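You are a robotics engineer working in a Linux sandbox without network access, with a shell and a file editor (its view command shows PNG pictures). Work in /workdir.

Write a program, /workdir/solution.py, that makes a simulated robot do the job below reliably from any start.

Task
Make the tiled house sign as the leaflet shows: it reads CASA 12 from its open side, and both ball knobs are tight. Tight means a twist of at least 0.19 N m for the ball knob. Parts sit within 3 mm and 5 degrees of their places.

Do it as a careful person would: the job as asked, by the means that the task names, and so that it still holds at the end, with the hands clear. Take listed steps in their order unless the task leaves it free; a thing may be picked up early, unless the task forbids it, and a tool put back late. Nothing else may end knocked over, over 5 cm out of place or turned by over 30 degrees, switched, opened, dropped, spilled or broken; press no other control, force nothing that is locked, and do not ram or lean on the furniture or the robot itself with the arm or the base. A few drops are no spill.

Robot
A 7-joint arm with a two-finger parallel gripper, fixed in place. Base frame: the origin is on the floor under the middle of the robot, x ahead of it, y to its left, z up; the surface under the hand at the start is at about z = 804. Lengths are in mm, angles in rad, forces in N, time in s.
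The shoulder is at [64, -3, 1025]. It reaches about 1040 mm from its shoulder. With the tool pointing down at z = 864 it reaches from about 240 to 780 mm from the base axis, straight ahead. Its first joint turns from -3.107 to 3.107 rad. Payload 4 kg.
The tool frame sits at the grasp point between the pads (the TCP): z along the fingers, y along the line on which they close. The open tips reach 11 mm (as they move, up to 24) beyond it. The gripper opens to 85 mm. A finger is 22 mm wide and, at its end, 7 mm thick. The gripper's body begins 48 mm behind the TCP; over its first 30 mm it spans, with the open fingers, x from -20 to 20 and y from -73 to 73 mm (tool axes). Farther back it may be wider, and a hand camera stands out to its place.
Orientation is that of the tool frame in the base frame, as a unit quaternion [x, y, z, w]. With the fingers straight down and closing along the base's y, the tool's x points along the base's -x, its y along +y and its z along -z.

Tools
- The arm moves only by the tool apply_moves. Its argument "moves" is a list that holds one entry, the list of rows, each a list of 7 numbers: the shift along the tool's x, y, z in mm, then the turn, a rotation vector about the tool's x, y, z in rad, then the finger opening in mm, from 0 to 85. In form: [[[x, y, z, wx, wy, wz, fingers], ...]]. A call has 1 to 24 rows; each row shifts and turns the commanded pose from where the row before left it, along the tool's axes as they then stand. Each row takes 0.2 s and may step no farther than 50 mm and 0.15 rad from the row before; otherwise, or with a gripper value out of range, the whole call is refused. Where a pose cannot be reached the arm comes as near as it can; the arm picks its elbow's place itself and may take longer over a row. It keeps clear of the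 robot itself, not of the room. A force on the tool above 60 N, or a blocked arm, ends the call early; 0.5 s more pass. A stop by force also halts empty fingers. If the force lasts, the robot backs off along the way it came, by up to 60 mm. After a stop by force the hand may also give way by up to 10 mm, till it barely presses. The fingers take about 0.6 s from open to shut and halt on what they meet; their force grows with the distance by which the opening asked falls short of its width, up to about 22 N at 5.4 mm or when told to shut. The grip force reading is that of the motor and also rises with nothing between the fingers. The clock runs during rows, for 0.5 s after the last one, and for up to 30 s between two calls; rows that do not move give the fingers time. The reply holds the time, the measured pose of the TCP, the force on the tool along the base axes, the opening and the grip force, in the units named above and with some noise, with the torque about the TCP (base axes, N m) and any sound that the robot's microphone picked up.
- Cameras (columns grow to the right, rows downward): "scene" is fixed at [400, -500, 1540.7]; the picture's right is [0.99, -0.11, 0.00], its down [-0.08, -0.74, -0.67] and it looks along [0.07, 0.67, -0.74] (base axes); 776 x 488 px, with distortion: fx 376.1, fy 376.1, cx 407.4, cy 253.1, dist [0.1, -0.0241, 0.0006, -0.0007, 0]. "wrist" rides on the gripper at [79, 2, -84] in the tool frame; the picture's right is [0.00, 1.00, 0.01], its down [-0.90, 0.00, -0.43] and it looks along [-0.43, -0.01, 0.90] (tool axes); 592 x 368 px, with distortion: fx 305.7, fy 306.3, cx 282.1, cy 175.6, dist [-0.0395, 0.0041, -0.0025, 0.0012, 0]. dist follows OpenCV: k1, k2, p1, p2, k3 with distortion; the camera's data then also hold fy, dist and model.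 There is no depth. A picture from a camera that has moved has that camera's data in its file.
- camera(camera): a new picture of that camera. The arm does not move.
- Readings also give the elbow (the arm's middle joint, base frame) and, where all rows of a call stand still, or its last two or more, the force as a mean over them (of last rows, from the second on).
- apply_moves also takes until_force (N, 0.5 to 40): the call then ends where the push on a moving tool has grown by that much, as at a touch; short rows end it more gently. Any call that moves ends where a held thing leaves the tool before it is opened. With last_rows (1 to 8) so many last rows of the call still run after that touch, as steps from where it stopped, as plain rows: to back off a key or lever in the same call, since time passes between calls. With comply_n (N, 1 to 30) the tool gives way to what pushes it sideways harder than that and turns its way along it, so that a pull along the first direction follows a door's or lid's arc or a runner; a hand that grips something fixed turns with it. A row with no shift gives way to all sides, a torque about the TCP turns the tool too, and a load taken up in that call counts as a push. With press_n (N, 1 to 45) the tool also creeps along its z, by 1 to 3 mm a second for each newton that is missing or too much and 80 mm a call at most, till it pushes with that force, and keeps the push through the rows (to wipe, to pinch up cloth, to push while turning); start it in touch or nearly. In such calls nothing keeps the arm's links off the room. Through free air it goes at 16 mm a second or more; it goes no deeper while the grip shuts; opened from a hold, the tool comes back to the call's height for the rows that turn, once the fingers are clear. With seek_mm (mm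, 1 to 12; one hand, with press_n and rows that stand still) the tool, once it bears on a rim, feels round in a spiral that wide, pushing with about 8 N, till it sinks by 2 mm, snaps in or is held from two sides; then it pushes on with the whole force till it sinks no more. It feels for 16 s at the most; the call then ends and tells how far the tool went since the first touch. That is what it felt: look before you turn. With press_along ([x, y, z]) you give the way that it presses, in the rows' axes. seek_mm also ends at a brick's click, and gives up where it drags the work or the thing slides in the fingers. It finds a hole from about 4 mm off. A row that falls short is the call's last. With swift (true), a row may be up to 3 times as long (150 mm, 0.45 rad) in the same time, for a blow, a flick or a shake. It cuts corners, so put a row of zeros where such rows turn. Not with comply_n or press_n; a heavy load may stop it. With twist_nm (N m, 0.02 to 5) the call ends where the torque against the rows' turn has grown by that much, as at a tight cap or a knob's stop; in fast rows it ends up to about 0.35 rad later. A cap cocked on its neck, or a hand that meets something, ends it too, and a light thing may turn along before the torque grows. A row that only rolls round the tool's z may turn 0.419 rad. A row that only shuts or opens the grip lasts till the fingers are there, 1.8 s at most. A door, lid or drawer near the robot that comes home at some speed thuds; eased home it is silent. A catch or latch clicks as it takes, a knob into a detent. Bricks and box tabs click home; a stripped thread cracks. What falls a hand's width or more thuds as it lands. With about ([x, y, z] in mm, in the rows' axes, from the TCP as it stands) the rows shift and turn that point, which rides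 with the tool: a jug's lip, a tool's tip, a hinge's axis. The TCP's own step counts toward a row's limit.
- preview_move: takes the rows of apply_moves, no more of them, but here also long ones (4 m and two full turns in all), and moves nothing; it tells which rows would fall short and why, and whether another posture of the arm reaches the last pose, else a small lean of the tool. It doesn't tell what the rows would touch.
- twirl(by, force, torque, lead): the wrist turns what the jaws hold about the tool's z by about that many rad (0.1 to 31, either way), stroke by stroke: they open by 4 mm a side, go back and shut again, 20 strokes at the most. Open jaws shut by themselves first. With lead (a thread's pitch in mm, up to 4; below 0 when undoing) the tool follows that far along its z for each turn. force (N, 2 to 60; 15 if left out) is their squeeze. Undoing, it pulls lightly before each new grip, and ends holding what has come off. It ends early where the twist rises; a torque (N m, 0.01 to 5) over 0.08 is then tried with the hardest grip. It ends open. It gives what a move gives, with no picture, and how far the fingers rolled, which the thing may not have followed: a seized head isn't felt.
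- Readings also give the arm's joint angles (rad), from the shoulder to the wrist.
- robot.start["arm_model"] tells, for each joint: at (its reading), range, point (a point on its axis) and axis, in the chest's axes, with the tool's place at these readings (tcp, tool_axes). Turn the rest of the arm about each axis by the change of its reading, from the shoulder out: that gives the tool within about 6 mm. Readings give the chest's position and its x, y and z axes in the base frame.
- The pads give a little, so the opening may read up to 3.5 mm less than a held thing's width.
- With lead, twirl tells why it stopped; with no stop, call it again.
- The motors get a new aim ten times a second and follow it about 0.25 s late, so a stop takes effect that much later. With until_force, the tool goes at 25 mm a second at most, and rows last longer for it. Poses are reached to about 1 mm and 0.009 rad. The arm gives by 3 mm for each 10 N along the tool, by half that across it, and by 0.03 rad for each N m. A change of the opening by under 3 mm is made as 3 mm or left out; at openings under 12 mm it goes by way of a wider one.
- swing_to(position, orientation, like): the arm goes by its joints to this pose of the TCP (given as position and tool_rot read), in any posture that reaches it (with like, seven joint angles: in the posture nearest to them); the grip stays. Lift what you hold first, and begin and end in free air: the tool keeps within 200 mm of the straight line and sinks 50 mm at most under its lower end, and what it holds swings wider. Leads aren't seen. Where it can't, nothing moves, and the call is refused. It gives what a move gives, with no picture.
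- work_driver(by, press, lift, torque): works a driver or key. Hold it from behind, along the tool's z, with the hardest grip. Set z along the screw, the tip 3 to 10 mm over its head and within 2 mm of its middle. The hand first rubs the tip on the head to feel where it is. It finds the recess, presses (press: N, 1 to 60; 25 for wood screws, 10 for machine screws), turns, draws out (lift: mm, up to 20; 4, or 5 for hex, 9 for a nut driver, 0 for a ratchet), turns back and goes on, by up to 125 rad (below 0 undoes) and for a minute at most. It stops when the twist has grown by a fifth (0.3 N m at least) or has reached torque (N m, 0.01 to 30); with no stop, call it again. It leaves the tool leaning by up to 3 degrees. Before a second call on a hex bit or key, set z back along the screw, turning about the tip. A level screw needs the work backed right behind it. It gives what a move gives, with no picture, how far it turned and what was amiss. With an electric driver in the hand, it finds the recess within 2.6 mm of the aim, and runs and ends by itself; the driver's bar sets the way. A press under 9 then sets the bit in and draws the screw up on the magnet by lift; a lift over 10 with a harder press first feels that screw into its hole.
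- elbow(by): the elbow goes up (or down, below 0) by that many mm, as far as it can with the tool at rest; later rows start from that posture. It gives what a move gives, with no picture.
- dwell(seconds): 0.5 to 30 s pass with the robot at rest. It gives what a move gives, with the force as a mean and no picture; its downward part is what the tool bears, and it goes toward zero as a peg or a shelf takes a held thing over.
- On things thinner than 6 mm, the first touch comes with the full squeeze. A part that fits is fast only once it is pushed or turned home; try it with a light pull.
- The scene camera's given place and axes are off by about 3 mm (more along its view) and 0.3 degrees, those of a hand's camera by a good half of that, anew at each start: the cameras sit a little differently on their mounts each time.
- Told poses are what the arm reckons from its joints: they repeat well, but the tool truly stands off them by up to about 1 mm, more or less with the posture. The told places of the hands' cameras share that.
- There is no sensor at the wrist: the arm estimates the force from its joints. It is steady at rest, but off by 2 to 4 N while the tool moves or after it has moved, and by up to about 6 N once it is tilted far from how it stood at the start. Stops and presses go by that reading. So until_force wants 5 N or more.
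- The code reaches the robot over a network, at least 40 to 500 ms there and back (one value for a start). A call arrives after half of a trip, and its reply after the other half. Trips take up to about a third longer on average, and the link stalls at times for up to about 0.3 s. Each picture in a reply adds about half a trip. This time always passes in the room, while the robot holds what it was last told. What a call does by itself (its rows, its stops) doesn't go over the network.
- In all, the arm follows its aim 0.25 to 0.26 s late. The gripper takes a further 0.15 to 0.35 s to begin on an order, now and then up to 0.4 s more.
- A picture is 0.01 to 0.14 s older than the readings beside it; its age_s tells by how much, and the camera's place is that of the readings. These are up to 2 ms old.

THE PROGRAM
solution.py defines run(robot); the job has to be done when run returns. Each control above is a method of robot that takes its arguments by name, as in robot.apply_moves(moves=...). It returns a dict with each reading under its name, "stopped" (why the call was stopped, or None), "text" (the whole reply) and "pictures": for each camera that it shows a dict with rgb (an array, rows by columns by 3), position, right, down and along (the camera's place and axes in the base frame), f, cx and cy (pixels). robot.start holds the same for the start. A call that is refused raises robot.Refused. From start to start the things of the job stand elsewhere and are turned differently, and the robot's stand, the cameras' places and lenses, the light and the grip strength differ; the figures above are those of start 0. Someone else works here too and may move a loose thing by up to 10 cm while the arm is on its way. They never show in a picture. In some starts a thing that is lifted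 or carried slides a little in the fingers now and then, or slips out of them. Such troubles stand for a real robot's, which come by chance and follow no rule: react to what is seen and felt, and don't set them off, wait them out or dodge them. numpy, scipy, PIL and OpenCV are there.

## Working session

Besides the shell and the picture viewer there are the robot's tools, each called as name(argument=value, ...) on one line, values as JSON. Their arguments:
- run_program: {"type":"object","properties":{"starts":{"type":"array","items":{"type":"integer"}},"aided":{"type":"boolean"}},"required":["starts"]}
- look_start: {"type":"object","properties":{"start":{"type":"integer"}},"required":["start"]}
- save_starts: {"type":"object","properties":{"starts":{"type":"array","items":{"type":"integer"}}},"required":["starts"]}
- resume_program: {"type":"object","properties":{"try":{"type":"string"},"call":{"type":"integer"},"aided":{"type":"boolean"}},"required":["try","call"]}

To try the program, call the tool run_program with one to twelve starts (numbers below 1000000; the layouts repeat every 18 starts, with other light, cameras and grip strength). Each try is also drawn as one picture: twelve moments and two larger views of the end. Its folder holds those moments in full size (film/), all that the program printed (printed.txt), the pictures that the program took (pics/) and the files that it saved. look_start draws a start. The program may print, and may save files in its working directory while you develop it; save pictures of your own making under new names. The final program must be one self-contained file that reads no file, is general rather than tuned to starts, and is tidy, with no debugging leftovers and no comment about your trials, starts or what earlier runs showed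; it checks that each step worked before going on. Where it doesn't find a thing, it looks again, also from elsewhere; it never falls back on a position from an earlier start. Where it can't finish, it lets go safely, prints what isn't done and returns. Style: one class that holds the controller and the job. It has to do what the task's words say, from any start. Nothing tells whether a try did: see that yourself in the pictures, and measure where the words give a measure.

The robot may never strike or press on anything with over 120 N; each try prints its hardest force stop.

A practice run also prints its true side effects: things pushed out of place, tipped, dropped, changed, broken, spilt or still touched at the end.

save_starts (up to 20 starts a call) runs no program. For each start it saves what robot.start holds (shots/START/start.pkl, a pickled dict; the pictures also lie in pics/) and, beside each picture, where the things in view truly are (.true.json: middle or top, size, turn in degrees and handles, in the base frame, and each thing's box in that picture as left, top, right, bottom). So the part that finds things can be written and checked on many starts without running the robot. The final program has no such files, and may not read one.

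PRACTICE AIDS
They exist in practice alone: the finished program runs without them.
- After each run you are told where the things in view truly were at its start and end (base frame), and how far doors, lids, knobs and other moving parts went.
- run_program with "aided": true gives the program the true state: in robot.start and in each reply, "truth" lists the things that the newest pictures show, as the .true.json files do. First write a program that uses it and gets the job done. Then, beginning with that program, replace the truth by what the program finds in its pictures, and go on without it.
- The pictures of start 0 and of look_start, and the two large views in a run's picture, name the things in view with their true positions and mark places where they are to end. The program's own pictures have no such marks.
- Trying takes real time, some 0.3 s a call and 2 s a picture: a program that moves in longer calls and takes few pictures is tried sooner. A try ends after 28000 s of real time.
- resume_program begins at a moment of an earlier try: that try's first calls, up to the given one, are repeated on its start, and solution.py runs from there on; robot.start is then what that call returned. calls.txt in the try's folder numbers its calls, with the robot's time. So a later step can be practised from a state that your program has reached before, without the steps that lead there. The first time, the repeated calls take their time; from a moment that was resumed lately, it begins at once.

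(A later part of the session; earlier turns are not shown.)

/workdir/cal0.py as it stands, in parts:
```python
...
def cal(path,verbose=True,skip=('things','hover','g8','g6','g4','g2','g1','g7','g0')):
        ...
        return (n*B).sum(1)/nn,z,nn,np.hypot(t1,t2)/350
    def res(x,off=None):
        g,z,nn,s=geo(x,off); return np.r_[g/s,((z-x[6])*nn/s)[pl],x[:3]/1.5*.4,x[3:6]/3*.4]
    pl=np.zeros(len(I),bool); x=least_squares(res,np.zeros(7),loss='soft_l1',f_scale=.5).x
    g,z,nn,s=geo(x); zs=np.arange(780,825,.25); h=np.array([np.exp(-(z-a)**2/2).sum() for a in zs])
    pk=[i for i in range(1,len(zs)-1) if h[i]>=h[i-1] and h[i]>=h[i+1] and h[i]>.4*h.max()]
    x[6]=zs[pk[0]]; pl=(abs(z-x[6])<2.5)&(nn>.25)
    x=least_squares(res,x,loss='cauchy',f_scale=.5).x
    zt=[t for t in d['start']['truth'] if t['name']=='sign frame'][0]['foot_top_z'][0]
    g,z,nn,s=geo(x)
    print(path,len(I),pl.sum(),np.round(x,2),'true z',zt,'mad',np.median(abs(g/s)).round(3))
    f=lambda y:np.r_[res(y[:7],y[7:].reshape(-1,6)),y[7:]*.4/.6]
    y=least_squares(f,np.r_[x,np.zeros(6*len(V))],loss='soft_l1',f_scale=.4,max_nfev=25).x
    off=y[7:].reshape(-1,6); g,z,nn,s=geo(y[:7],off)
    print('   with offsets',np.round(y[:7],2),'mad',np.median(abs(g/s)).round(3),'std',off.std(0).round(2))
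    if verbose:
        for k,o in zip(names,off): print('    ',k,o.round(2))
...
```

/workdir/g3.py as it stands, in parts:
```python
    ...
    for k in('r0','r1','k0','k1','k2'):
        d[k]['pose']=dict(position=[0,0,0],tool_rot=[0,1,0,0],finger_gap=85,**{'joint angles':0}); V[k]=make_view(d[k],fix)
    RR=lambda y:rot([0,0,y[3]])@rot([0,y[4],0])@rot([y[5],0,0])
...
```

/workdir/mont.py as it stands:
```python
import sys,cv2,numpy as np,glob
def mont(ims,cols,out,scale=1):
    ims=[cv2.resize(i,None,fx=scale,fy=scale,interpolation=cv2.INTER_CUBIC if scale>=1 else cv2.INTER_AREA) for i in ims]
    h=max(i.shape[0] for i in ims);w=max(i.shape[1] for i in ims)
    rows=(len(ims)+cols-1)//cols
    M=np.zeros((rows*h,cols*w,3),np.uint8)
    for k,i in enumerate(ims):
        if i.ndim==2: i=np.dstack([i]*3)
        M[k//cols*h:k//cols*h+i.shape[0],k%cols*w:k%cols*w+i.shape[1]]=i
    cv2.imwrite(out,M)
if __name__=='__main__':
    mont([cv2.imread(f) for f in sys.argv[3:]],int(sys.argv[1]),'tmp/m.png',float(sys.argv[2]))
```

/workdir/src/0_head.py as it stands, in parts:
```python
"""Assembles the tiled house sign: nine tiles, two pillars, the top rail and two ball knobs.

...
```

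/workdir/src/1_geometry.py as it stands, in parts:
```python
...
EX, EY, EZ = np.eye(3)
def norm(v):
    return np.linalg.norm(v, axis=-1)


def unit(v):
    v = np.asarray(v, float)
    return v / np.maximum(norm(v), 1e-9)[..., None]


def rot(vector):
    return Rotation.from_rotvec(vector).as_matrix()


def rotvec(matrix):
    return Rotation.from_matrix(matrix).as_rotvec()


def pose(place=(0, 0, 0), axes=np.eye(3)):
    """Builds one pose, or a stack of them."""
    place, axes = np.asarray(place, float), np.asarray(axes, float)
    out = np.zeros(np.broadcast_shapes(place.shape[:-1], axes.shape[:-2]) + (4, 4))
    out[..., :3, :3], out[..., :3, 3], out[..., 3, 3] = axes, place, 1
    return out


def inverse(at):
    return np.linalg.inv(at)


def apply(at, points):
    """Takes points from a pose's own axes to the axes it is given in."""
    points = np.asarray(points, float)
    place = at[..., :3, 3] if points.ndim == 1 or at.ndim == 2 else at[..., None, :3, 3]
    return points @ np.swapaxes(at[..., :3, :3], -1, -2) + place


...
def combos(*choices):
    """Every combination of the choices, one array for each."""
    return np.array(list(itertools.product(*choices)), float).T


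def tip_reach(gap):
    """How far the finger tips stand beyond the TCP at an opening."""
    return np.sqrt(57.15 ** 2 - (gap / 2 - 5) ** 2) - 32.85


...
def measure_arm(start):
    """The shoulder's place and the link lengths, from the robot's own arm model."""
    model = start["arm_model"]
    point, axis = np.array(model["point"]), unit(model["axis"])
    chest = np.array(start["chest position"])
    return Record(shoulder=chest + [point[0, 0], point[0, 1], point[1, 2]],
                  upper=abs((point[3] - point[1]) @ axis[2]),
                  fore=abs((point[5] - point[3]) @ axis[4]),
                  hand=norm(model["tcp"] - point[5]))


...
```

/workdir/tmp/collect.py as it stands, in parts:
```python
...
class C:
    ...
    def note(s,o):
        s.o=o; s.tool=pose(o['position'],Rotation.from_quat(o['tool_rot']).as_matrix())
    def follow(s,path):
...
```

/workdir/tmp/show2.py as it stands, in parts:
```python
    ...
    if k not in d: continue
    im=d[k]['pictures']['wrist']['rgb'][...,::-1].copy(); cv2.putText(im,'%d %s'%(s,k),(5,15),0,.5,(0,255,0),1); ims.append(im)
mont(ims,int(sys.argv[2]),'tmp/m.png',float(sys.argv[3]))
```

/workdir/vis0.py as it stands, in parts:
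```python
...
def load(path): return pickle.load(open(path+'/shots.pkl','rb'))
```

View /workdir/tmp/m.png

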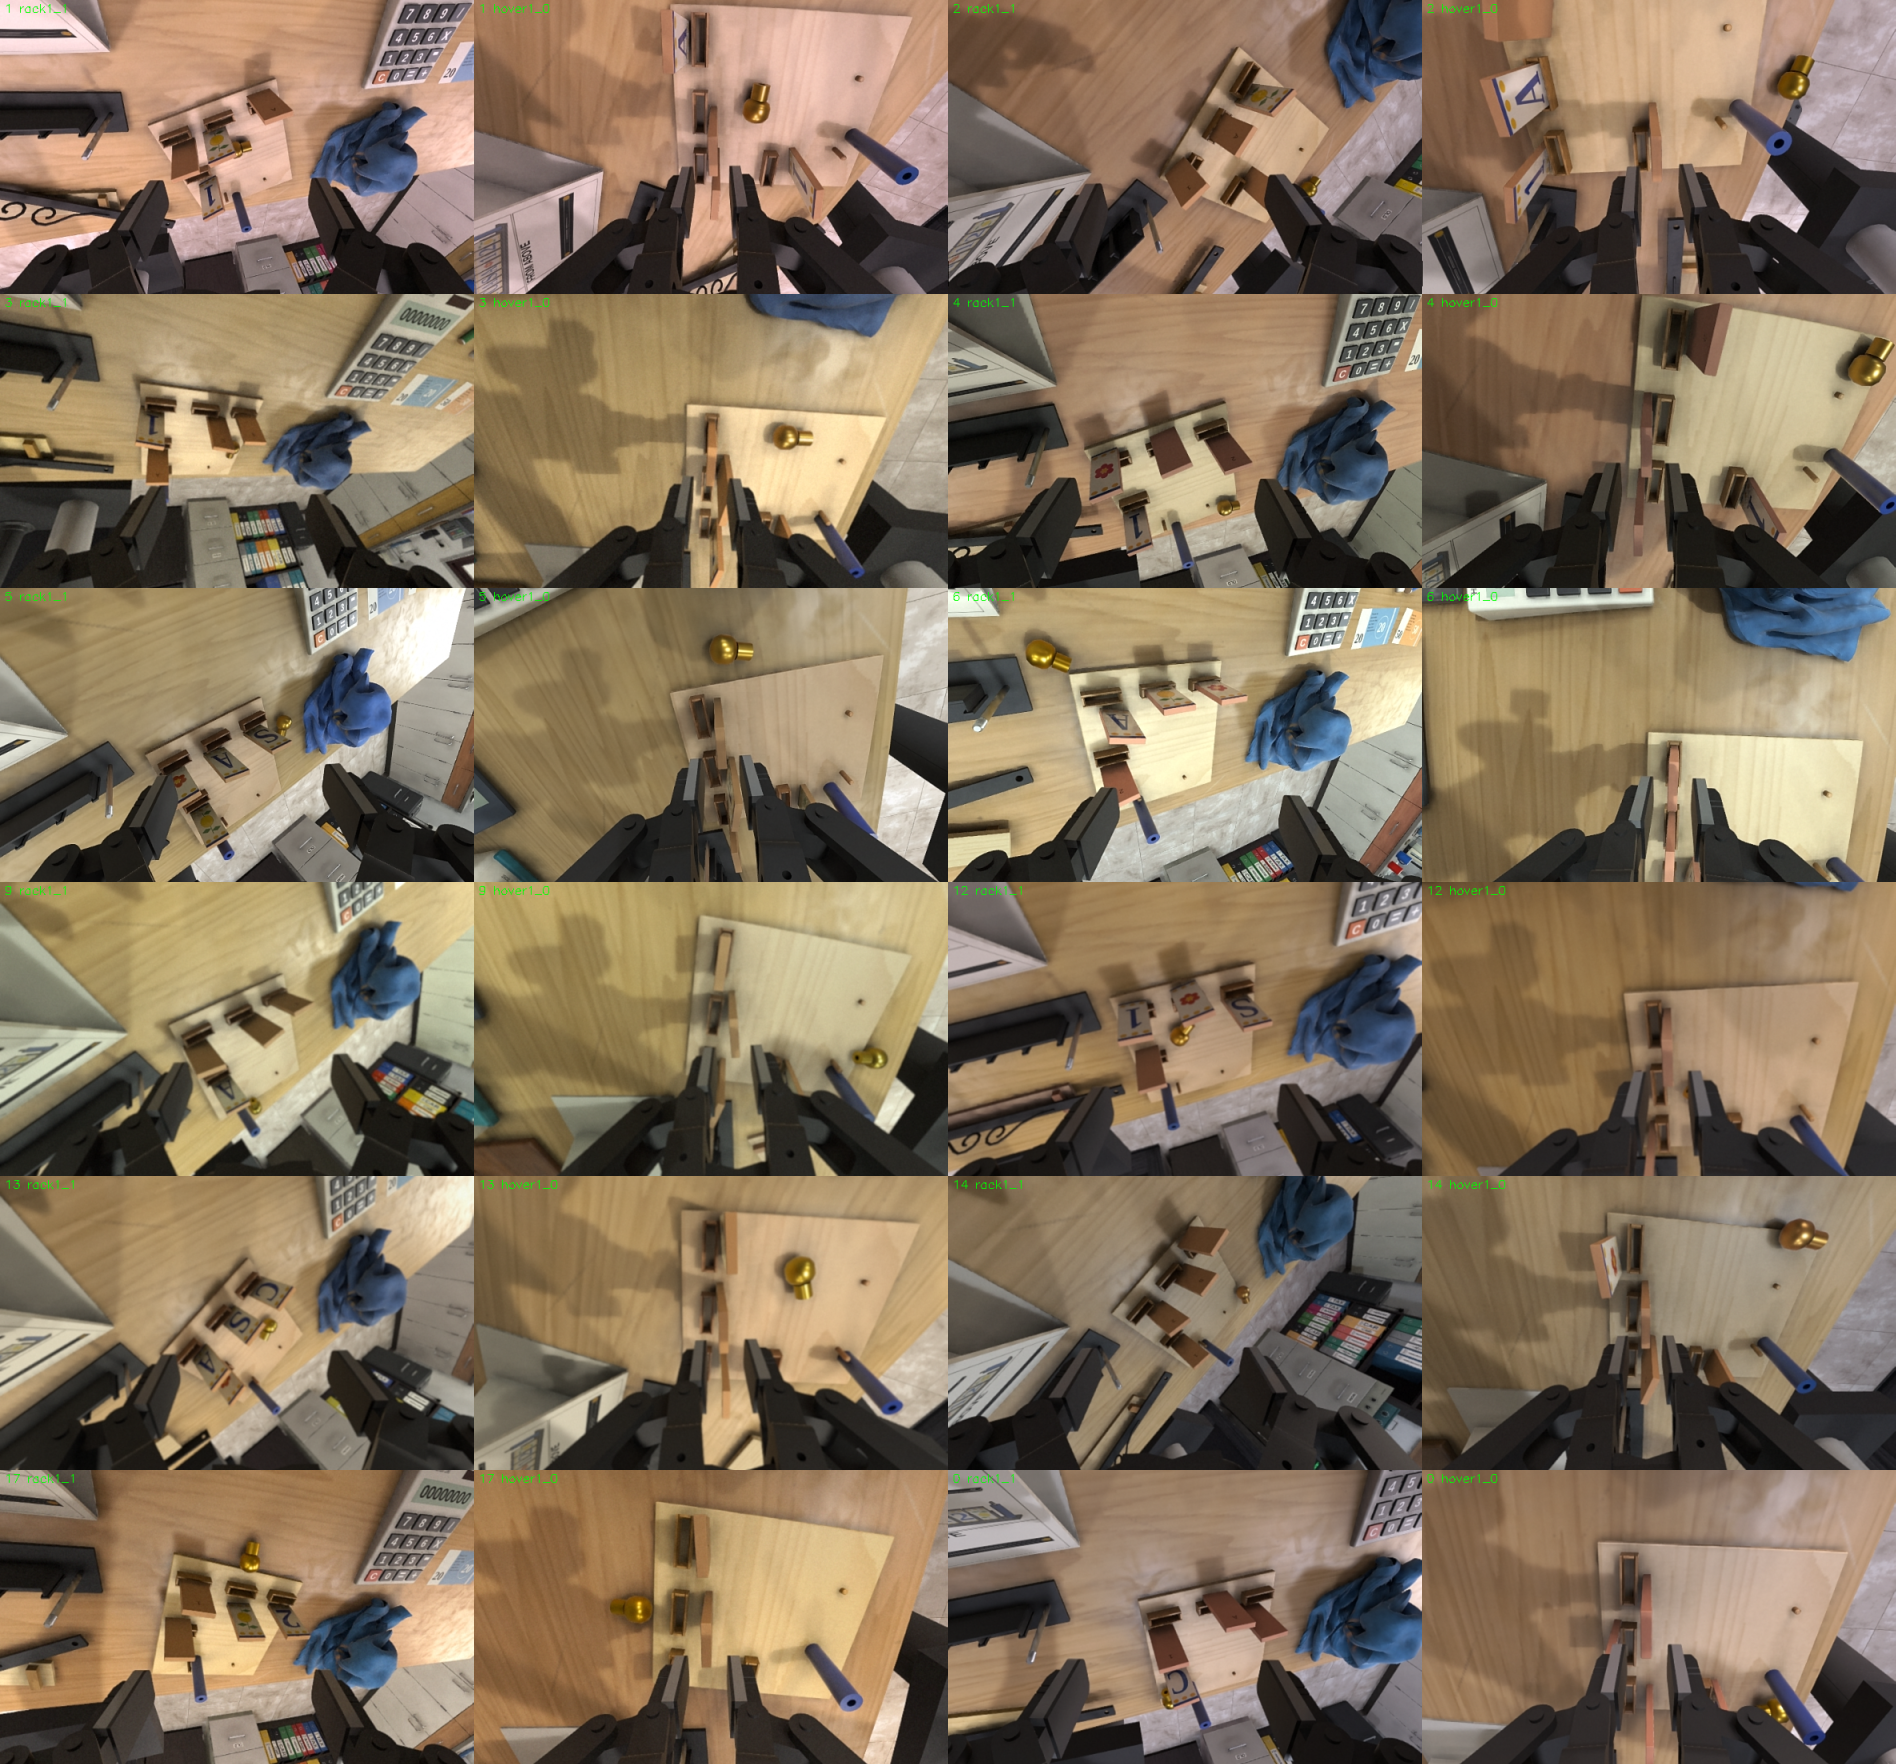

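```bash
cd /workdir
cat > src/2_shapes.py <<'E'
# ------------------------------------------------------------------------------ shapes
# A shape is a set of edge samples and a set of solids.  An edge sample is a row of point,
# tangent, the normals of the two faces that meet there, and a radius for round bodies.
# A solid is a row of centre, half sizes, the rounding of its plan and its rounding all over.

NONE = np.zeros(3)


def edge(start, end, step, first=NONE, second=NONE, radius=0.0):
    start, end = np.asarray(start, float), np.asarray(end, float)
    count = max(2, round(norm(end - start) / step))
    points = start + np.outer((np.arange(count) + 0.75) / (count + 0.5), end - start)
    tangent = unit(end - start) if radius else np.cross(first, second)
    return [[*point, *tangent, *first, *second, radius] for point in points]


def box(low, high, step=5.0):
    centre, half = np.add(low, high) / 2, np.abs(np.subtract(high, low)) / 2
    edges = []
    for axis, one, other in itertools.product(range(3), (-1, 1), (-1, 1)):
        along, first, second = np.roll(np.eye(3), -axis, 0) * [[1], [one], [other]]
        middle = centre + half * (first + second)
        edges += edge(middle - half * along, middle + half * along, step, first, second)
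    return edges, [[*centre, *half, 0, 0]]


def wire(points, radius, step=5.0):
    return [row for start, end in zip(points, points[1:]) for side in (-1, 1)
            for row in edge(start, end, step, radius=side * radius)], []


def rim(centre, radius, face, count=10):
    """The edge of a round face; a radius below 0 makes it the edge of a hole."""
    spokes = rot(np.outer(np.arange(count) * 2 * np.pi / count, EZ)) @ EX
    return [[*(centre + radius * out), *np.cross(face, out), *face, *out, 0] for out in spokes], []


def cylinder(x, low, high, radius):
    foot, top = np.array([x, 0, low]), np.array([x, 0, high])
    edges = wire([foot, top], radius)[0] + rim(foot, radius, -EZ)[0] + rim(top, radius, EZ)[0]
    return edges, [[x, 0, (low + high) / 2, 0, 0, (high - low) / 2, radius, 0]]


def ball(centre, radius):
    tangents = unit([way for way in combos(*[(-1, 0, 1)] * 3).T if way.any()])
    return [[*centre, *way, *NONE, *NONE, radius] for way in tangents], [[*centre, *NONE, 0, radius]]


def shape(*pieces, **traits):
    edges, solids = (np.array(sum(rows, [])) for rows in zip(*pieces))
    reach = solids[:, 3:6] + solids[:, 6:7] * [1, 1, 0] + solids[:, 7:]
    corners = solids[:, None, :3] + reach[:, None] * combos(*[(-1, 1)] * 3).T
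    low, high = corners.min((0, 1)), corners.max((0, 1))
    return Record(edges=edges, solids=solids, corners=corners, middle=(low + high) / 2,
                  half=(high - low) / 2, **traits)


def distance(body, points):
    """How far points, given in a shape's axes, lie outside of it."""
    least = np.inf
    for *centre, x, y, z, plan, over in body.solids:
        out = np.abs(points - centre) - [x, y, z]
        side = norm(np.maximum(out[..., :2], 0)) + np.minimum(out[..., :2].max(-1), 0) - plan
        outside = np.hypot(np.maximum(side, 0), np.maximum(out[..., 2], 0))
        least = np.minimum(least, outside + np.minimum(np.maximum(side, out[..., 2]), 0) - over)
    return least


def hand_shape(gap):
    """The fingers, the gripper's body, the wrist and the camera, in the tool's axes."""
    tip, inner = tip_reach(gap), gap / 2
    steps = [(11, 7.5, 0, 18), (11, 15, 18, 38), (19, 20, 38, 46), (19, 32, 43, 60)]
    fingers = [box((-x, side * inner, tip - far), (x, side * (inner + y), tip - near), 99)
               for x, y, near, far in steps for side in (-1, 1)]
    wide = max(inner + 32, 62)
    return shape(*fingers, box((-20, -wide, -95), (20, wide, tip - 60), 99),
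                 box((-38, -45, -140), (38, 45, -62), 99), box((-48, -48, -330), (48, 48, -140), 99),
                 box((30, -30, -135), (112, 30, -72), 99))


SLOT_PITCH, SLOT_FLOOR, SLOT_MOUTH = 39.0, 6.0, 52.5
STUD_X, STUD_TOP = 196.0, 100.0
TILE_HEIGHT, PILLAR_HEIGHT, RAIL_THICKNESS = 75.0, 76.5, 5.0
BALL_HEIGHT, BALL_RADIUS = 25.5, 13.0
RACK_HEIGHT = 8.0

DIVIDERS = SLOT_PITCH * (np.arange(10) - 4.5)
SCROLL = np.array([(100, 0, 6), (75, 0, 8), (53, 0, 15), (37, 0, 32), (27, 0, 39), (18, 0, 39),
                   (10, 0, 33), (6.5, 0, 24), (9, 0, 16), (15, 0, 12.5), (24, 0, 14), (28, 0, 22)])

# Each part's origin is the middle of its underside; the open side and the glaze face -y.
FRAME = shape(box((-212, -28, 0), (212, 28, SLOT_FLOOR), 8),
              (box((-176.3, 4.5, SLOT_FLOOR), (176.3, 7.5, SLOT_MOUTH), 12)[0],
               box((-179, -6.5, 0), (179, 7.5, 50))[1]),
              *[(edge((x + side * 0.75, -3, 51), (x + side * 0.75, 3, 51), 2, EZ, side * EX), [])
                for x in DIVIDERS for side in (-1, 1)],
              *[cylinder(x, SLOT_FLOOR, STUD_TOP - 0.5, 3) for x in (-STUD_X, STUD_X)],
              tint=(-1.0, 0.0, 0.0))
RAIL = shape(box((-208, -10, 0), (208, 10, RAIL_THICKNESS), 6),
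             wire(SCROLL, 1.75), wire(SCROLL * [-1, 1, 1], 1.75),
             ([], box((-40, -0.4, 5), (40, 0.4, 40))[1]),
             *[rim((x, 0, RAIL_THICKNESS), -3.75, EZ) for x in (-STUD_X, STUD_X)],
             tint=(-1.0, 0.0, 0.0))
PILLAR = shape(cylinder(0, 0, PILLAR_HEIGHT, 9), rim((0, 0, PILLAR_HEIGHT), -3.75, EZ),
               tint=(-1.0, 0.0, 1.0))
KNOB = shape(cylinder(0, 0, 15, 8), ball((0, 0, BALL_HEIGHT), BALL_RADIUS),
             tint=(0.5, 0.5, -1.3))
TILE = shape(box((-17.5, -3.5, 0), (17.5, 3.5, TILE_HEIGHT), 3.5), tint=(0.0, 0.0, 0.0))


E
cat > src/3_vision.py <<'E'
# ------------------------------------------------------------------------------ vision


def camera_pose(picture):
    axes = np.transpose([picture["right"], picture["down"], picture["along"]])
    return pose(picture["position"], Rotation.from_matrix(axes).as_matrix())


def make_view(picture, tool, gap, mount):
    """A wrist picture without its distortion, with the pixels that the fingers leave free."""
    lens = np.array([[picture["f"], 0, picture["cx"]], [0, picture["fy"], picture["cy"]], [0, 0, 1]])
    rows, columns = picture["rgb"].shape[:2]
    source = cv2.initUndistortRectifyMap(lens, np.array(picture["dist"], float), None, lens,
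                                         (columns, rows), cv2.CV_32FC1)
    rgb = cv2.remap(np.float32(picture["rgb"]), *source, cv2.INTER_CUBIC, None, cv2.BORDER_REPLICATE)
    view = Record(rgb=cv2.GaussianBlur(rgb.clip(0, 255), (0, 0), 0.6), lens=lens, tool=tool,
                  at=camera_pose(picture) @ mount)
    free = cv2.remap(np.ones((rows, columns), np.uint8), *source, cv2.INTER_NEAREST)
    for corners in hand_shape(gap).corners[:8]:
        outline = cv2.convexHull(np.int32(np.round(project(view, apply(tool, corners)))))
        cv2.fillConvexPoly(free, outline, 0)
    view.free = np.float32(cv2.erode(free, np.ones((5, 5)), borderValue=0))
    return view


def project(view, points):
    seen = (points - view.at[:3, 3]) @ (view.at[:3, :3] @ view.lens.T)
    return seen[..., :2] / np.maximum(seen[..., 2:], 1.0)


def sample(image, pixels):
    """An image's values at pixels, and zeros outside of it."""
    flat = np.float32(pixels).reshape(-1, 2)
    grid = np.pad(flat, ((0, 1024 - len(flat) % 1024), (0, 0))).reshape(-1, 1024, 2)
    values = cv2.remap(image, grid, None, cv2.INTER_LINEAR).reshape(-1, *image.shape[2:])
    return values[:len(flat)].reshape(pixels.shape[:-1] + image.shape[2:])


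def outline(edges, at, view):
    """Where a view shows edge samples, the way across each, and on which side the outside is."""
    eye = np.einsum("...ji,...j->...i", at[..., :3, :3], view.at[:3, 3] - at[..., :3, 3])
    rays = edges[:, :3] - eye[..., None, :]
    across, radius = unit(np.cross(edges[:, 3:6], rays)), edges[:, 12]
    first, second = (np.sign((rays * edges[:, k:k + 3]).sum(-1)) for k in (6, 9))
    bulge = radius * (1 + 0.5 * (radius / norm(rays)) ** 2)
    return Record(points=apply(at, edges[:, :3] + bulge[..., None] * across),
                  across=across @ np.swapaxes(at[..., :3, :3], -1, -2),
                  side=np.sign(radius) + (first - second) / 2, facing=np.minimum(first, second) <= 0)


def hidden(view, points, parts, onward=False):
    """Which points have a part between them and the camera (or, with onward, behind them)."""
    rays = unit(view.at[:3, 3] - points) * (-1 if onward else 1)
    steps = np.r_[0:12:1.5, 12:160:4.0]
    covered = np.zeros(len(points), bool)
    for part in parts:
        start, way = apply(inverse(part.at), points), rays @ part.at[:3, :3]
        near = ~covered & (norm(np.cross(part.shape.middle - start, way)) < norm(part.shape.half))
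        trail = start[near, None] + steps[:, None] * way[near, None]
        covered[near] = (distance(part.shape, trail) < -0.5).any(1)
    return covered


def find_edges(part, view, others, span):
    """Looks across each visible edge sample of a part for steps in colour, up to span pixels off."""
    line = outline(part.shape.edges, part.at, view)
    keep = line.facing & (sample(view.free, project(view, line.points)) > 0.99)
    keep[keep] = ~hidden(view, line.points[keep], [part, *others])
    points, across, side = line.points[keep], line.across[keep], line.side[keep]
    side[hidden(view, points + side[:, None] * across, [part], onward=True)] = 0
    pixels = project(view, points)
    way = project(view, points + across) - pixels
    offsets = np.arange(-span - 2, span + 3.0)
    probe = pixels[:, None] + offsets[:, None] * unit(way)[:, None]
    colours = sample(view.rgb, probe)
    step = norm(colours[:, 2:] - colours[:, :-2])
    before, here, after = step[:, :-2], step[:, 1:-1], step[:, 2:]
    peak = (here > before) & (here >= after) & (sample(view.free, probe)[:, 2:-2] > 0.99)
    change = np.log(colours[:, 3:-1] + 20) - np.log(colours[:, 1:-3] + 20)
    strength = peak * np.tanh(norm(change) / 0.25) ** 2
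    strength *= np.where(side[:, None] * (change @ part.shape.tint) > 0.02, 0.1, 1.0)
    place = offsets[2:-2] + peak * 0.5 * (after - before) / np.maximum(2 * here - before - after, 1e-3)
    return Record(points=points, slope=across * norm(way)[:, None], side=side,
                  place=place, strength=strength)


def edge_equations(found, origin, axes):
    """How each edge moves in the picture as a body shifts along and turns about the given axes."""
    return np.c_[found.slope @ axes, np.cross(found.points - origin, found.slope) @ axes]


def solve_edges(equations, found, leeway, sofar, blurs):
    """The motion that best lays edges on their steps in colour, and how well each then lies."""
    place, strength = np.vstack([f.place for f in found]), np.vstack([f.strength for f in found])
    motion = np.zeros(len(leeway))
    for blur in blurs:
        miss = place - (equations @ motion)[:, None]
        weight = strength * np.exp(-0.5 * (miss / blur) ** 2)
        weight /= weight.sum(1, keepdims=True) + 0.12
        trust = 0.25 / blur ** 2
        normal = trust * (equations.T * weight.sum(1)) @ equations + np.diag(leeway ** -2.0)
        motion = np.linalg.solve(normal, trust * equations.T @ (weight * place).sum(1)
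                                 - sofar / leeway ** 2)
    return motion, weight.sum(1)


def moved(at, motion, origin, axes):
    turn = rot(axes @ motion[3:])
    return pose(origin + axes @ motion[:3] + turn @ (at[:3, 3] - origin), turn @ at[:3, :3])


def fit(part, views, others, leeway, about=None, spans=(7, 4, 3)):
    """Moves a part onto its edges in the views and returns the share of its outline that is seen.

    The leeway is the likely shift and turn in the axes of the pose about, the part's own if left out.
    """
    about = part.at if about is None else about
    leeway, sofar = np.array(leeway, float), np.zeros(6)
    for span in spans:
        found = [find_edges(part, view, others, span) for view in views]
        origin, axes = apply(about, sofar[:3]), about[:3, :3]
        equations = np.vstack([edge_equations(f, origin, axes) for f in found])
        motion, held = solve_edges(equations, found, leeway, sofar, np.geomspace(span / 2, span / 5, 6))
        part.at, sofar = moved(part.at, motion, origin, axes), sofar + motion
    outer = np.concatenate([f.side for f in found]) != 0
    return held[outer].sum() / max(outer.sum(), 10)


def calibrate(parts, leeways, views):
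    """Fits all parts together with the camera's seat on the hand, and returns the seat's correction."""
    leeway = np.concatenate([*leeways, [2.0] * 3, [0.003] * 3])
    sofar, mount = np.zeros(len(leeway)), np.eye(4)
    for span in (6, 4, 3, 3):
        found, blocks = [], []
        for (k, part), view in itertools.product(enumerate(parts), views):
            found.append(find_edges(part, view, parts[:k] + parts[k + 1:], span))
            blocks.append(np.zeros((len(found[-1].points), len(leeway))))
            blocks[-1][:, 6 * k:6 * k + 6] = edge_equations(found[-1], part.at[:3, 3], part.at[:3, :3])
            blocks[-1][:, -6:] = -edge_equations(found[-1], view.at[:3, 3], view.at[:3, :3])
        motion, _ = solve_edges(np.vstack(blocks), found, leeway, sofar,
                                np.geomspace(span / 2, span / 4, 6))
        sofar += motion
        steps = pose(motion.reshape(-1, 6)[:, :3], rot(motion.reshape(-1, 6)[:, 3:]))
        for thing, step in [*zip(parts, steps), *[(view, steps[-1]) for view in views]]:
            thing.at = thing.at @ step
        mount = mount @ steps[-1]
    return mount


E
cat > dev.py <<'E'
import glob,pickle,sys,time,os
os.chdir('/workdir')
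for f in sorted(glob.glob('src/[0-8]_*.py')): exec(compile(open(f).read(),f,'exec'),globals())
from mont import mont
np.set_printoptions(suppress=True,precision=2,linewidth=170)
KIND={'sign frame':'frame','top rail':'rail','pillar':'pillar','ball knob':'knob','letter s tile':'S','letter a tile':'A','letter c tile':'C','number one tile':'1','number two tile':'2','lemon tile':'lemon','flower tile':'flower'}
STARTS=[0,1,2,3,4,5,6,9,12,13,14,17]
def shape_of(k): return dict(frame=FRAME,rail=RAIL,pillar=PILLAR,knob=KNOB).get(k,TILE)
def oview(o,mount=np.eye(4)):
    r=o.get('pose',o); return make_view(o['pictures']['wrist'],pose(r['position'],Rotation.from_quat(r['tool_rot']).as_matrix()),r['finger_gap'],mount)
def true_part(t):
    k=KIND[t['name']]; S=shape_of(k); c=np.array(t['centre'],float); R=rot(EZ*np.radians(t['yaw']+(180 if k=='knob' and t.get('tilt',0)>30 else 0)))
    if k=='knob':
        R=rot(EZ*np.radians(t['yaw']))@rot(EX*np.radians(t.get('tilt',0))); return Record(kind=k,shape=S,at=pose(c-R@[0,0,19],R),t=t)
    return Record(kind=k,shape=S,at=pose([c[0],c[1],t['foot_top_z'][0]],R),t=t)
def true_parts(T):
    out=[]
    for t in T:
        if t['name'] in KIND and not any(o.t['name']==t['name'] and norm(np.subtract(o.t['centre'],t['centre']))<5 for o in out): out.append(true_part(t))
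    return out
def draw(view,parts,s=2,crop=None,mask=True,gamma=1):
    im=cv2.resize(np.uint8(255*(view.rgb[...,::-1]/255)**gamma),None,fx=s,fy=s,interpolation=cv2.INTER_CUBIC)
    if mask: cv2.drawContours(im,[c*s+s//2 for c in cv2.findContours(np.uint8(view.free),cv2.RETR_LIST,cv2.CHAIN_APPROX_SIMPLE)[0]],-1,(255,128,0),1)
    for p in parts:
        f=find_edges(p,view,[q for q in parts if q is not p],3)
        for uv,sd in zip(project(view,f.points),f.side): cv2.circle(im,tuple(np.int32(((uv+.5)*s-.5)*16)),14,(0,255,0) if sd else (0,255,255),-1,cv2.LINE_AA,4)
    if crop is not None:
        c,w,h=crop; u,v=project(view,c)*s; im=cv2.getRectSubPix(im,(w,h),(float(u),float(v)))
    return im
E
cat > tmp/t1.py <<'E'
exec(open('/workdir/dev.py').read())
d=pickle.load(open('runs/007_start0/shots.pkl','rb')); print(list(d))
mont([draw(oview(d[k]),[],1,gamma=.5) for k in d if k[0]=='g' and len(k)>1][:6],3,'tmp/m.png')
d=pickle.load(open('runs/011_start0/shots.pkl','rb'))
for t in d['things']:
    if t['name'] in('sign frame','top rail','ball knob','letter c tile','pillar'): print(t)
E
PYTHONPATH=. python3 tmp/t1.py
```

```text
Traceback (most recent call last):
  File "/workdir/tmp/t1.py", line 1, in <module>
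    exec(open('/workdir/dev.py').read())
    ~~~~^^^^^^^^^^^^^^^^^^^^^^^^^^^^^^^^
  File "<string>", line 3, in <module>
  File "src/0_head.py", line 9, in <module>
    import cv2
ModuleNotFoundError: No module named 'cv2'
```

View /workdir/tmp/m.png

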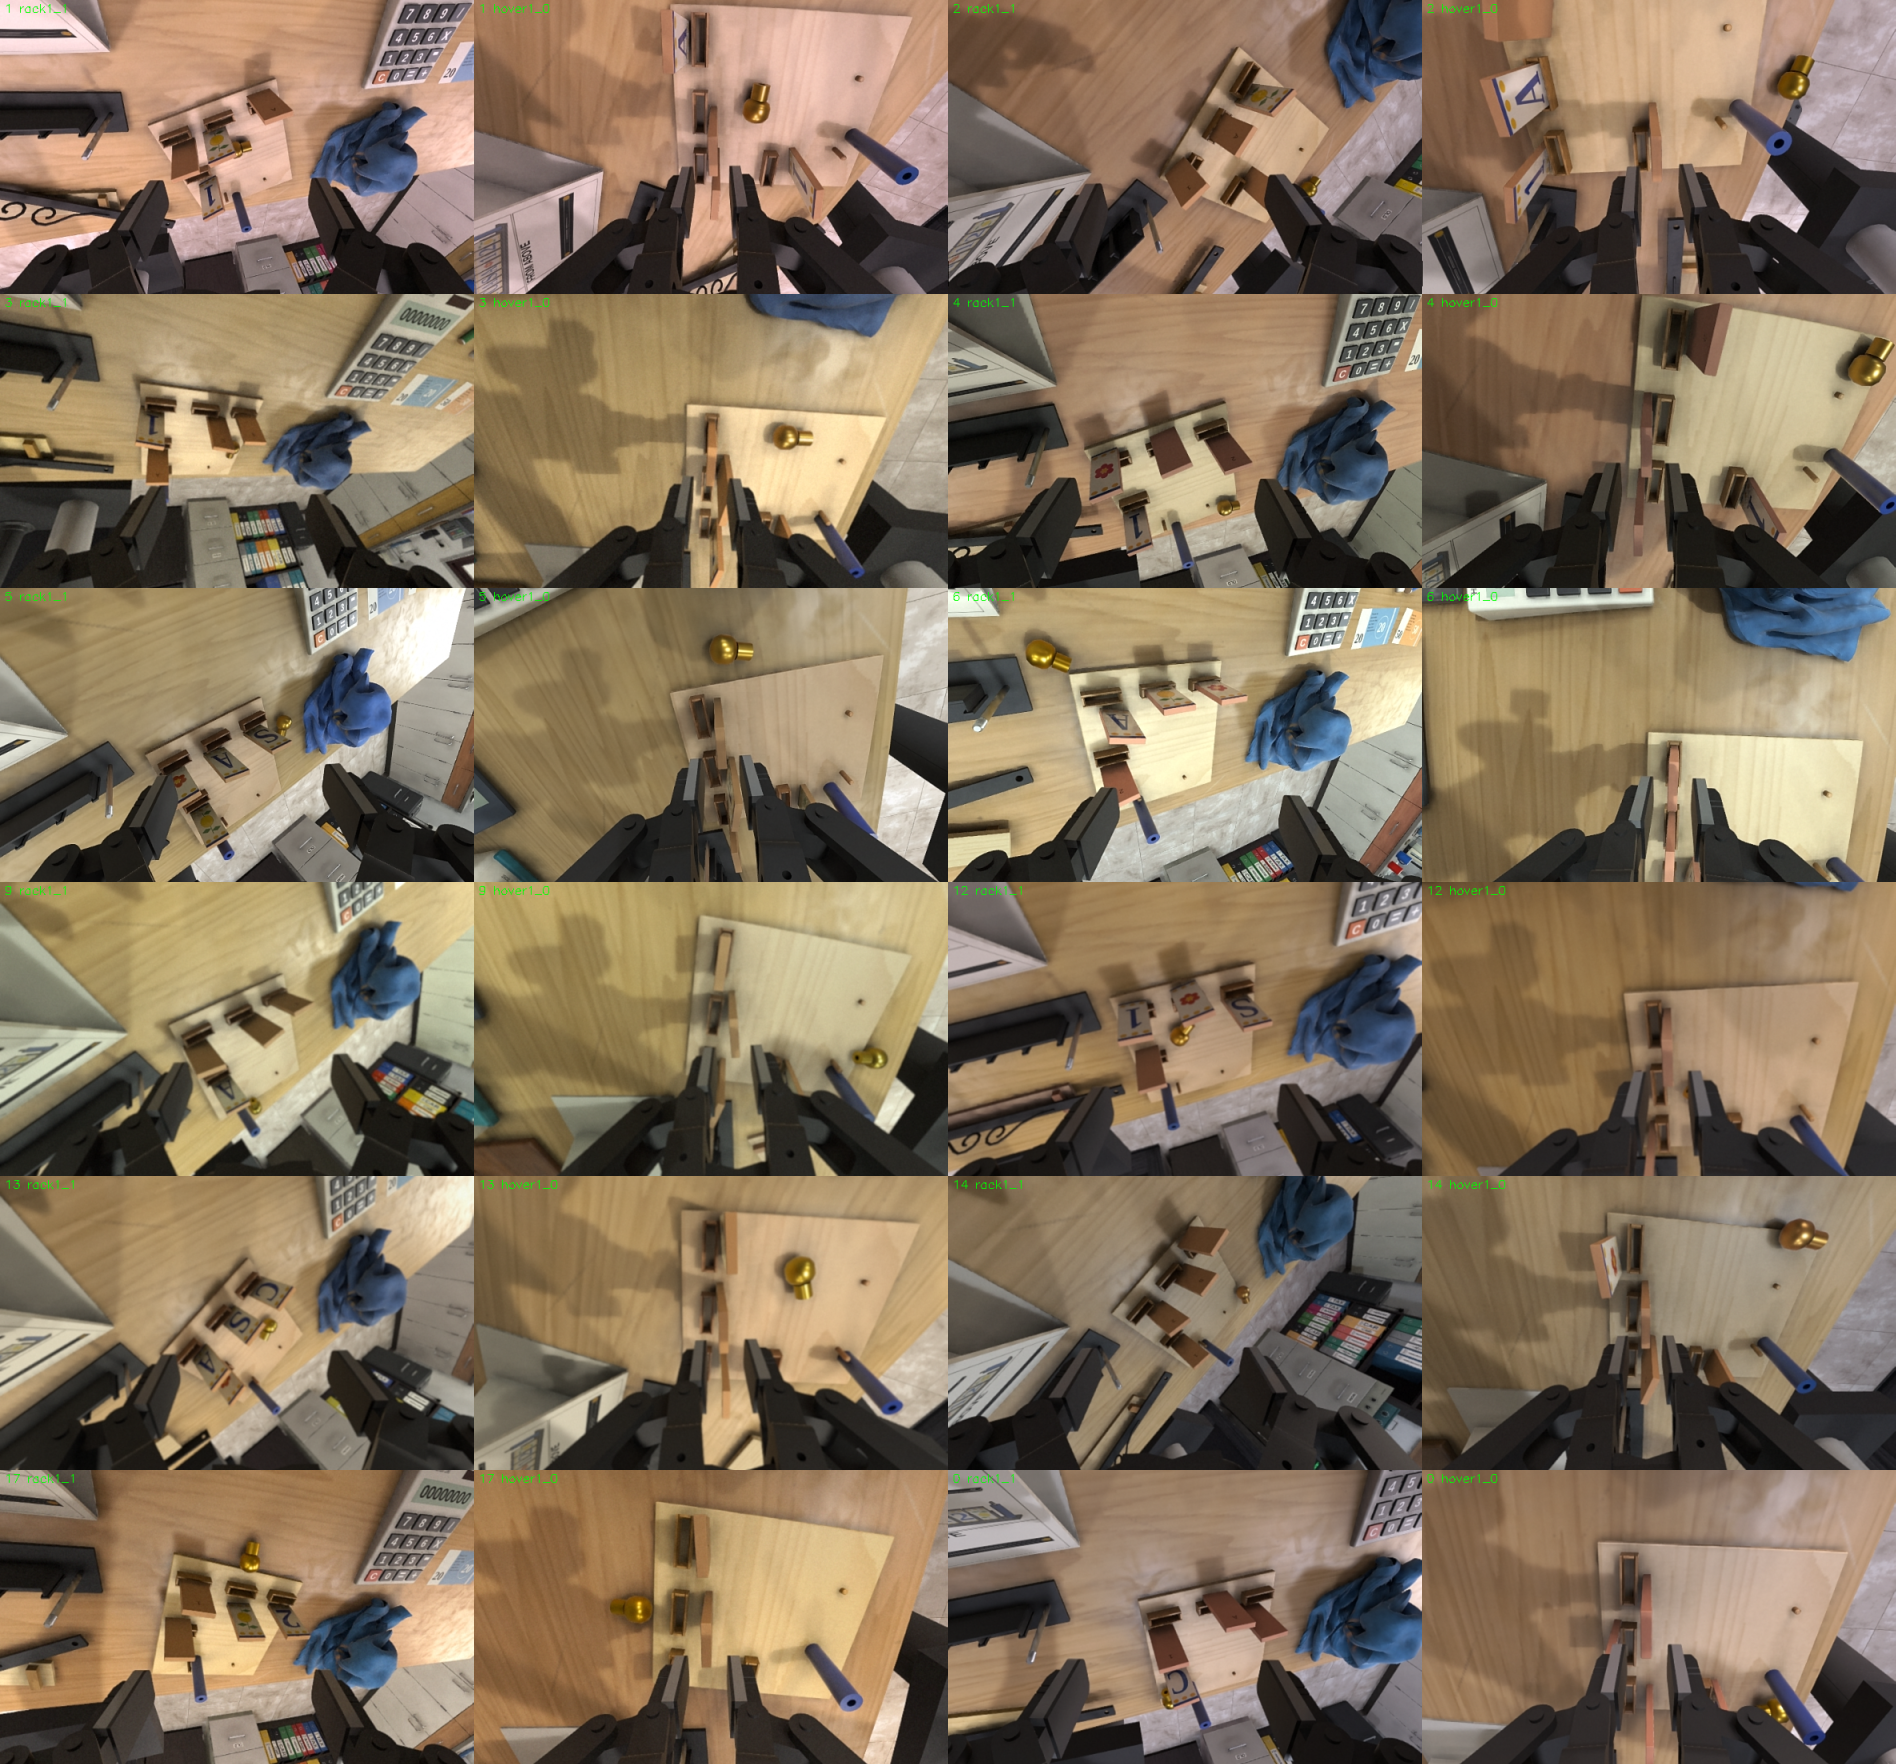

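```bash
cd /workdir && sed -i "2a sys.path.insert(0,'/workdir')" dev.py && rm tmp/m.png; python3 tmp/t1.py
```

```text
['start', 'g85', 'g60', 'g40', 'g26', 'g18', 'g12', 'g7', 'g0', 'a', 'b', 'c', 'd', 'e', 'f', 'g', 'h', 'i', 'j', 'k', 'l', 'm']
{'name': 'sign frame', 'centre': [596.0, 167.0, 854.0], 'size': [424.0, 56.0, 100.0], 'yaw': -83.0, 'tilt': 0, 'foot_top_z': [804.0, 904.0]}
{'name': 'pillar', 'centre': [333.0, 508.0, 850.0], 'size': [18.0, 18.0, 76.0], 'yaw': -15.0, 'tilt': 0, 'foot_top_z': [812.0, 889.0]}
{'name': 'letter c tile', 'centre': [499.0, -178.0, 850.0], 'size': [35.0, 7.0, 75.0], 'yaw': 107.0, 'tilt': 0, 'foot_top_z': [812.0, 887.0]}
{'name': 'pillar', 'centre': [443.0, -210.0, 850.0], 'size': [18.0, 18.0, 76.0], 'yaw': -154.0, 'tilt': 0, 'foot_top_z': [812.0, 889.0]}
{'name': 'top rail', 'centre': [416.0, 124.0, 839.0], 'size': [416.0, 20.0, 42.0], 'yaw': 96.0, 'tilt': 3, 'foot_top_z': [808.0, 869.0]}
{'name': 'ball knob', 'centre': [402.0, 425.0, 825.0], 'size': [26.0, 26.0, 38.0], 'yaw': 51.0, 'tilt': 90, 'foot_top_z': [809.0, 841.0]}
{'name': 'ball knob', 'centre': [432.0, -171.0, 825.0], 'size': [26.0, 26.0, 38.0], 'yaw': -72.0, 'tilt': 90, 'foot_top_z': [809.0, 841.0]}
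```

View /workdir/tmp/m.png

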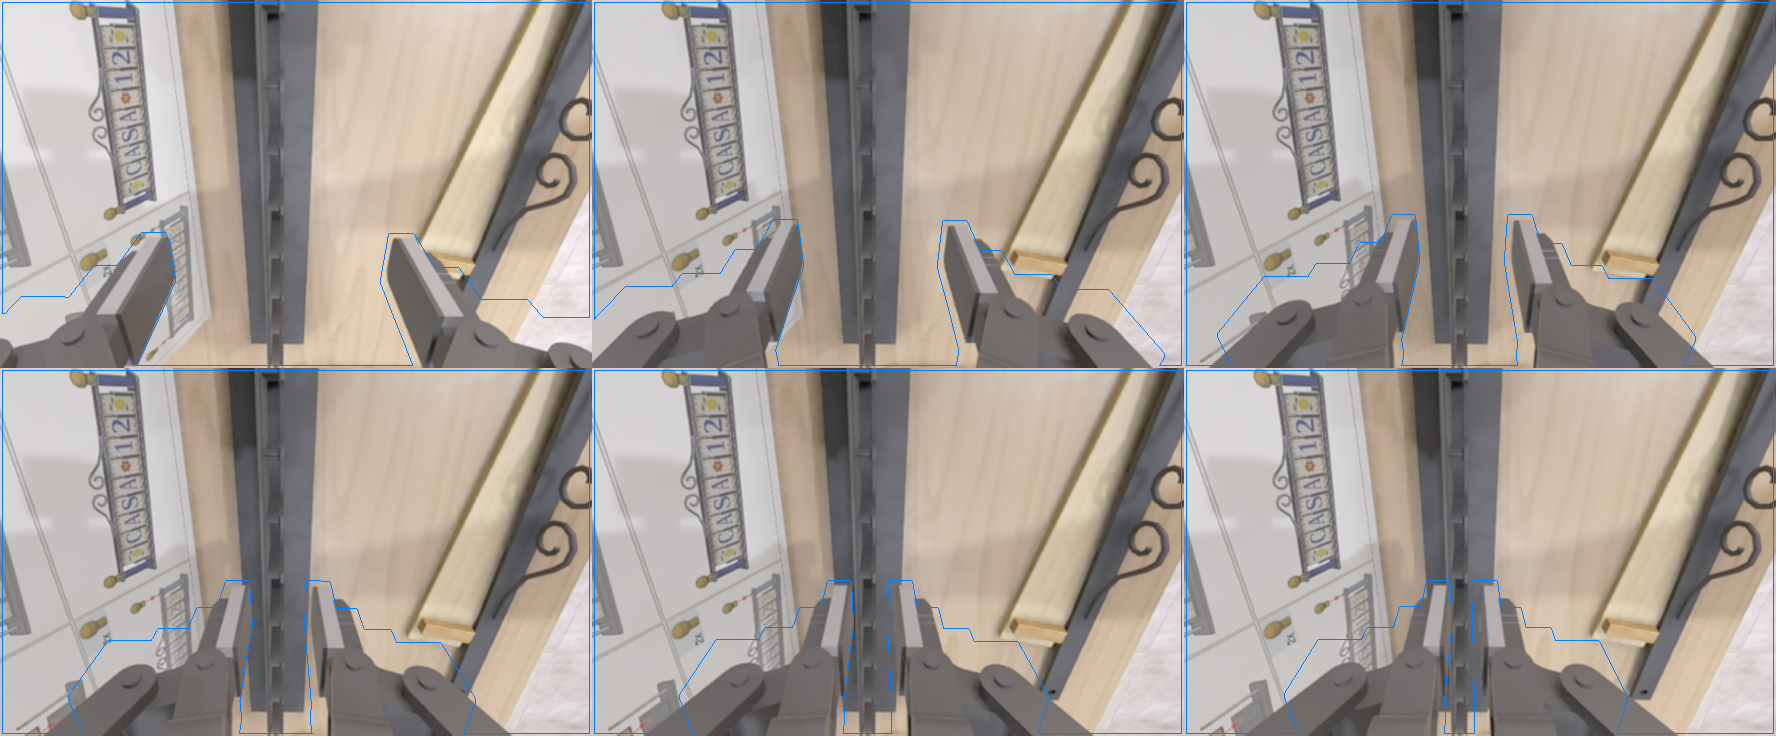

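```bash
cd /workdir && sed -i 's/steps = \[(11, 7.5, 0, 18).*/steps = [(11, 7.5, 0, 38), (8, 13.5, 7, 45), (18, 16, 40, 60), (14, 31, 46, 60)]/' src/2_shapes.py && cat > tmp/t2.py <<'E'
exec(open('/workdir/dev.py').read())
LEE=dict(frame=[3,3,3,.001,.001,.02],rail=[4,4,4,.05,.05,.02],knob=[3,3,3,.2,.2,.01],pillar=[3,3,2,.002,.002,.01])
for s in map(int,sys.argv[1:]):
    d=pickle.load(open('runs/011_start%d/shots.pkl'%s,'rb'))
    names=[k for k in d if k.startswith(('start','over','rack','frame'))]
    V=[oview(d[k]) for k in names]; P=[p for p in true_parts(d['things']) if p.kind!='rail']; P0=[p.at for p in P]
    t=time.time(); M=calibrate(P,[LEE.get(p.kind,[3,3,2,.002,.002,.1]) for p in P],V)
    c=pickle.load(open('runs/011_start%d/cal.pkl'%s,'rb'))[1]
    print(s,len(P),round(time.time()-t,1),np.r_[M[:3,3],rotvec(M[:3,:3])*1000],'sift',c[:6])
    for grp in ('frame','pillar','knob','tile'):
        e=np.array([p.at[:3,3]-a[:3,3] for p,a in zip(P,P0) if p.shape is shape_of(grp)]); print('   ',grp,e.mean(0),e.std(0) if grp=='tile' else '',end='')
    print()
    pickle.dump((M,[(p.kind,p.at) for p in P]),open('tmp/fit%d.pkl'%s,'wb'))
E
export OMP_NUM_THREADS=1; (python3 tmp/t2.py 0 1 2 3 4 5 > tmp/c1.txt & python3 tmp/t2.py 6 9 12 13 14 17 > tmp/c2.txt; wait); cat tmp/c1.txt tmp/c2.txt
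```

```text
0 14 2.1 [-1.28  0.78 -1.17 -0.38  2.42 -1.29] sift [-1.25  0.49 -0.78 -1.27  2.16 -1.23]
    frame [ 0.33 -0.38  0.49]     pillar [-0.18 -0.34  0.16]     knob [ 0.19 -0.88 -0.69]     tile [ 0.28 -0.76  0.  ] [0.23 0.33 0.28]
1 14 2.3 [-1.    0.91 -0.65  0.67  0.46 -0.86] sift [-0.94  0.8  -0.27  0.53  0.38 -0.52]
    frame [-0.86 -0.36 -0.8 ]     pillar [-0.67 -0.09 -0.13]     knob [-0.53  0.3   0.11]     tile [-0.61  0.22 -1.34] [0.47 0.21 1.35]
2 14 2.2 [-1.05  0.73  1.86  2.45  1.27 -4.83] sift [-1.02  0.29  1.3   0.91  1.58 -4.82]
    frame [-0.34  1.01  1.05]     pillar [-0.62  0.47  0.76]     knob [ 2.28  0.35 -0.49]     tile [-0.23  0.23  0.66] [0.52 0.24 0.1 ]
3 14 2.3 [-2.    0.07  1.05 -0.71  1.6  -1.69] sift [-2.49  0.72  0.63  0.48  2.64 -0.83]
    frame [-0.29 -0.34 -0.02]     pillar [ 0.1  -0.19  0.55]     knob [ 0.02  2.79 -0.23]     tile [-0.24 -0.26 -0.11] [0.41 0.39 0.5 ]
4 14 2.0 [-0.37  0.6   0.67  2.11  1.23 -1.57] sift [-0.2   0.18  1.8   1.5   0.58 -1.61]
    frame [ 0.31 -0.59 -0.12]     pillar [ 0.02 -0.57 -0.1 ]     knob [ 0.22 -0.37  0.48]     tile [ 0.   -0.5  -0.39] [0.55 0.48 0.18]
5 14 2.3 [-2.15  1.58  0.76  0.13  0.21 -5.28] sift [-1.89  1.36  0.64 -0.95 -0.31 -4.55]
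    frame [-0.83  0.05  0.59]     pillar [0.08 0.51 0.2 ]     knob [ 0.36  0.3  -0.07]     tile [-0.04  0.07 -0.05] [0.31 0.4  0.2 ]
6 14 2.3 [ 0.46  2.1  -1.46 -0.35 -1.58  0.98] sift [ 0.58  2.27 -0.81  0.44 -2.07  1.3 ]
    frame [-0.39  0.01  0.58]     pillar [0.04 0.3  0.63]     knob [ 0.99 -0.1  -1.81]     tile [-0.36 -0.02  0.01] [0.18 0.19 0.96]
9 14 2.2 [-0.1   1.   -0.83  0.46  1.77  3.33] sift [ 0.38  2.03 -0.25  3.12  0.84  3.21]
    frame [-0.04  0.37 -0.51]     pillar [-0.05  0.11  0.28]     knob [0.73 3.99 0.23]     tile [-0.27  0.18 -0.7 ] [0.58 0.24 1.47]
12 14 2.1 [-0.32  1.69  1.92  1.17  2.76  0.74] sift [-0.2   1.76  2.31  1.55  2.51  1.22]
    frame [ 0.37 -0.11  0.25]     pillar [ 0.09 -0.    0.1 ]     knob [ 0.52 -0.85  0.4 ]     tile [-0.1  -0.04 -0.17] [0.29 0.31 0.47]
13 14 2.2 [-0.91  1.4  -0.47 -1.68  0.62 -0.36] sift [-0.64  1.5   0.68 -1.17  0.43 -1.14]
    frame [ 0.44 -0.06 -0.77]     pillar [ 0.52 -0.27 -0.16]     knob [0.01 0.23 0.  ]     tile [ 0.1   0.02 -0.29] [0.31 0.31 0.14]
14 14 2.4 [-1.64  1.03 -1.08 -0.98 -0.7  -1.96] sift [-2.44  1.22 -0.92 -0.95  1.74 -2.51]
    frame [0.49 0.07 0.34]     pillar [ 0.03 -0.2   0.65]     knob [-0.13 -0.85 -0.53]     tile [-0.11 -0.19  0.47] [0.27 0.38 0.41]
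17 14 2.1 [-0.33  1.02  2.99  0.07 -0.6  -3.01] sift [-0.82  1.13  2.72 -0.27  0.23 -3.87]
    frame [ 0.52  0.41 -0.01]     pillar [ 0.17 -0.01  0.22]     knob [ 0.28 -0.48 -0.5 ]     tile [ 0.22 -0.05 -0.62] [0.33 0.35 1.22]
```

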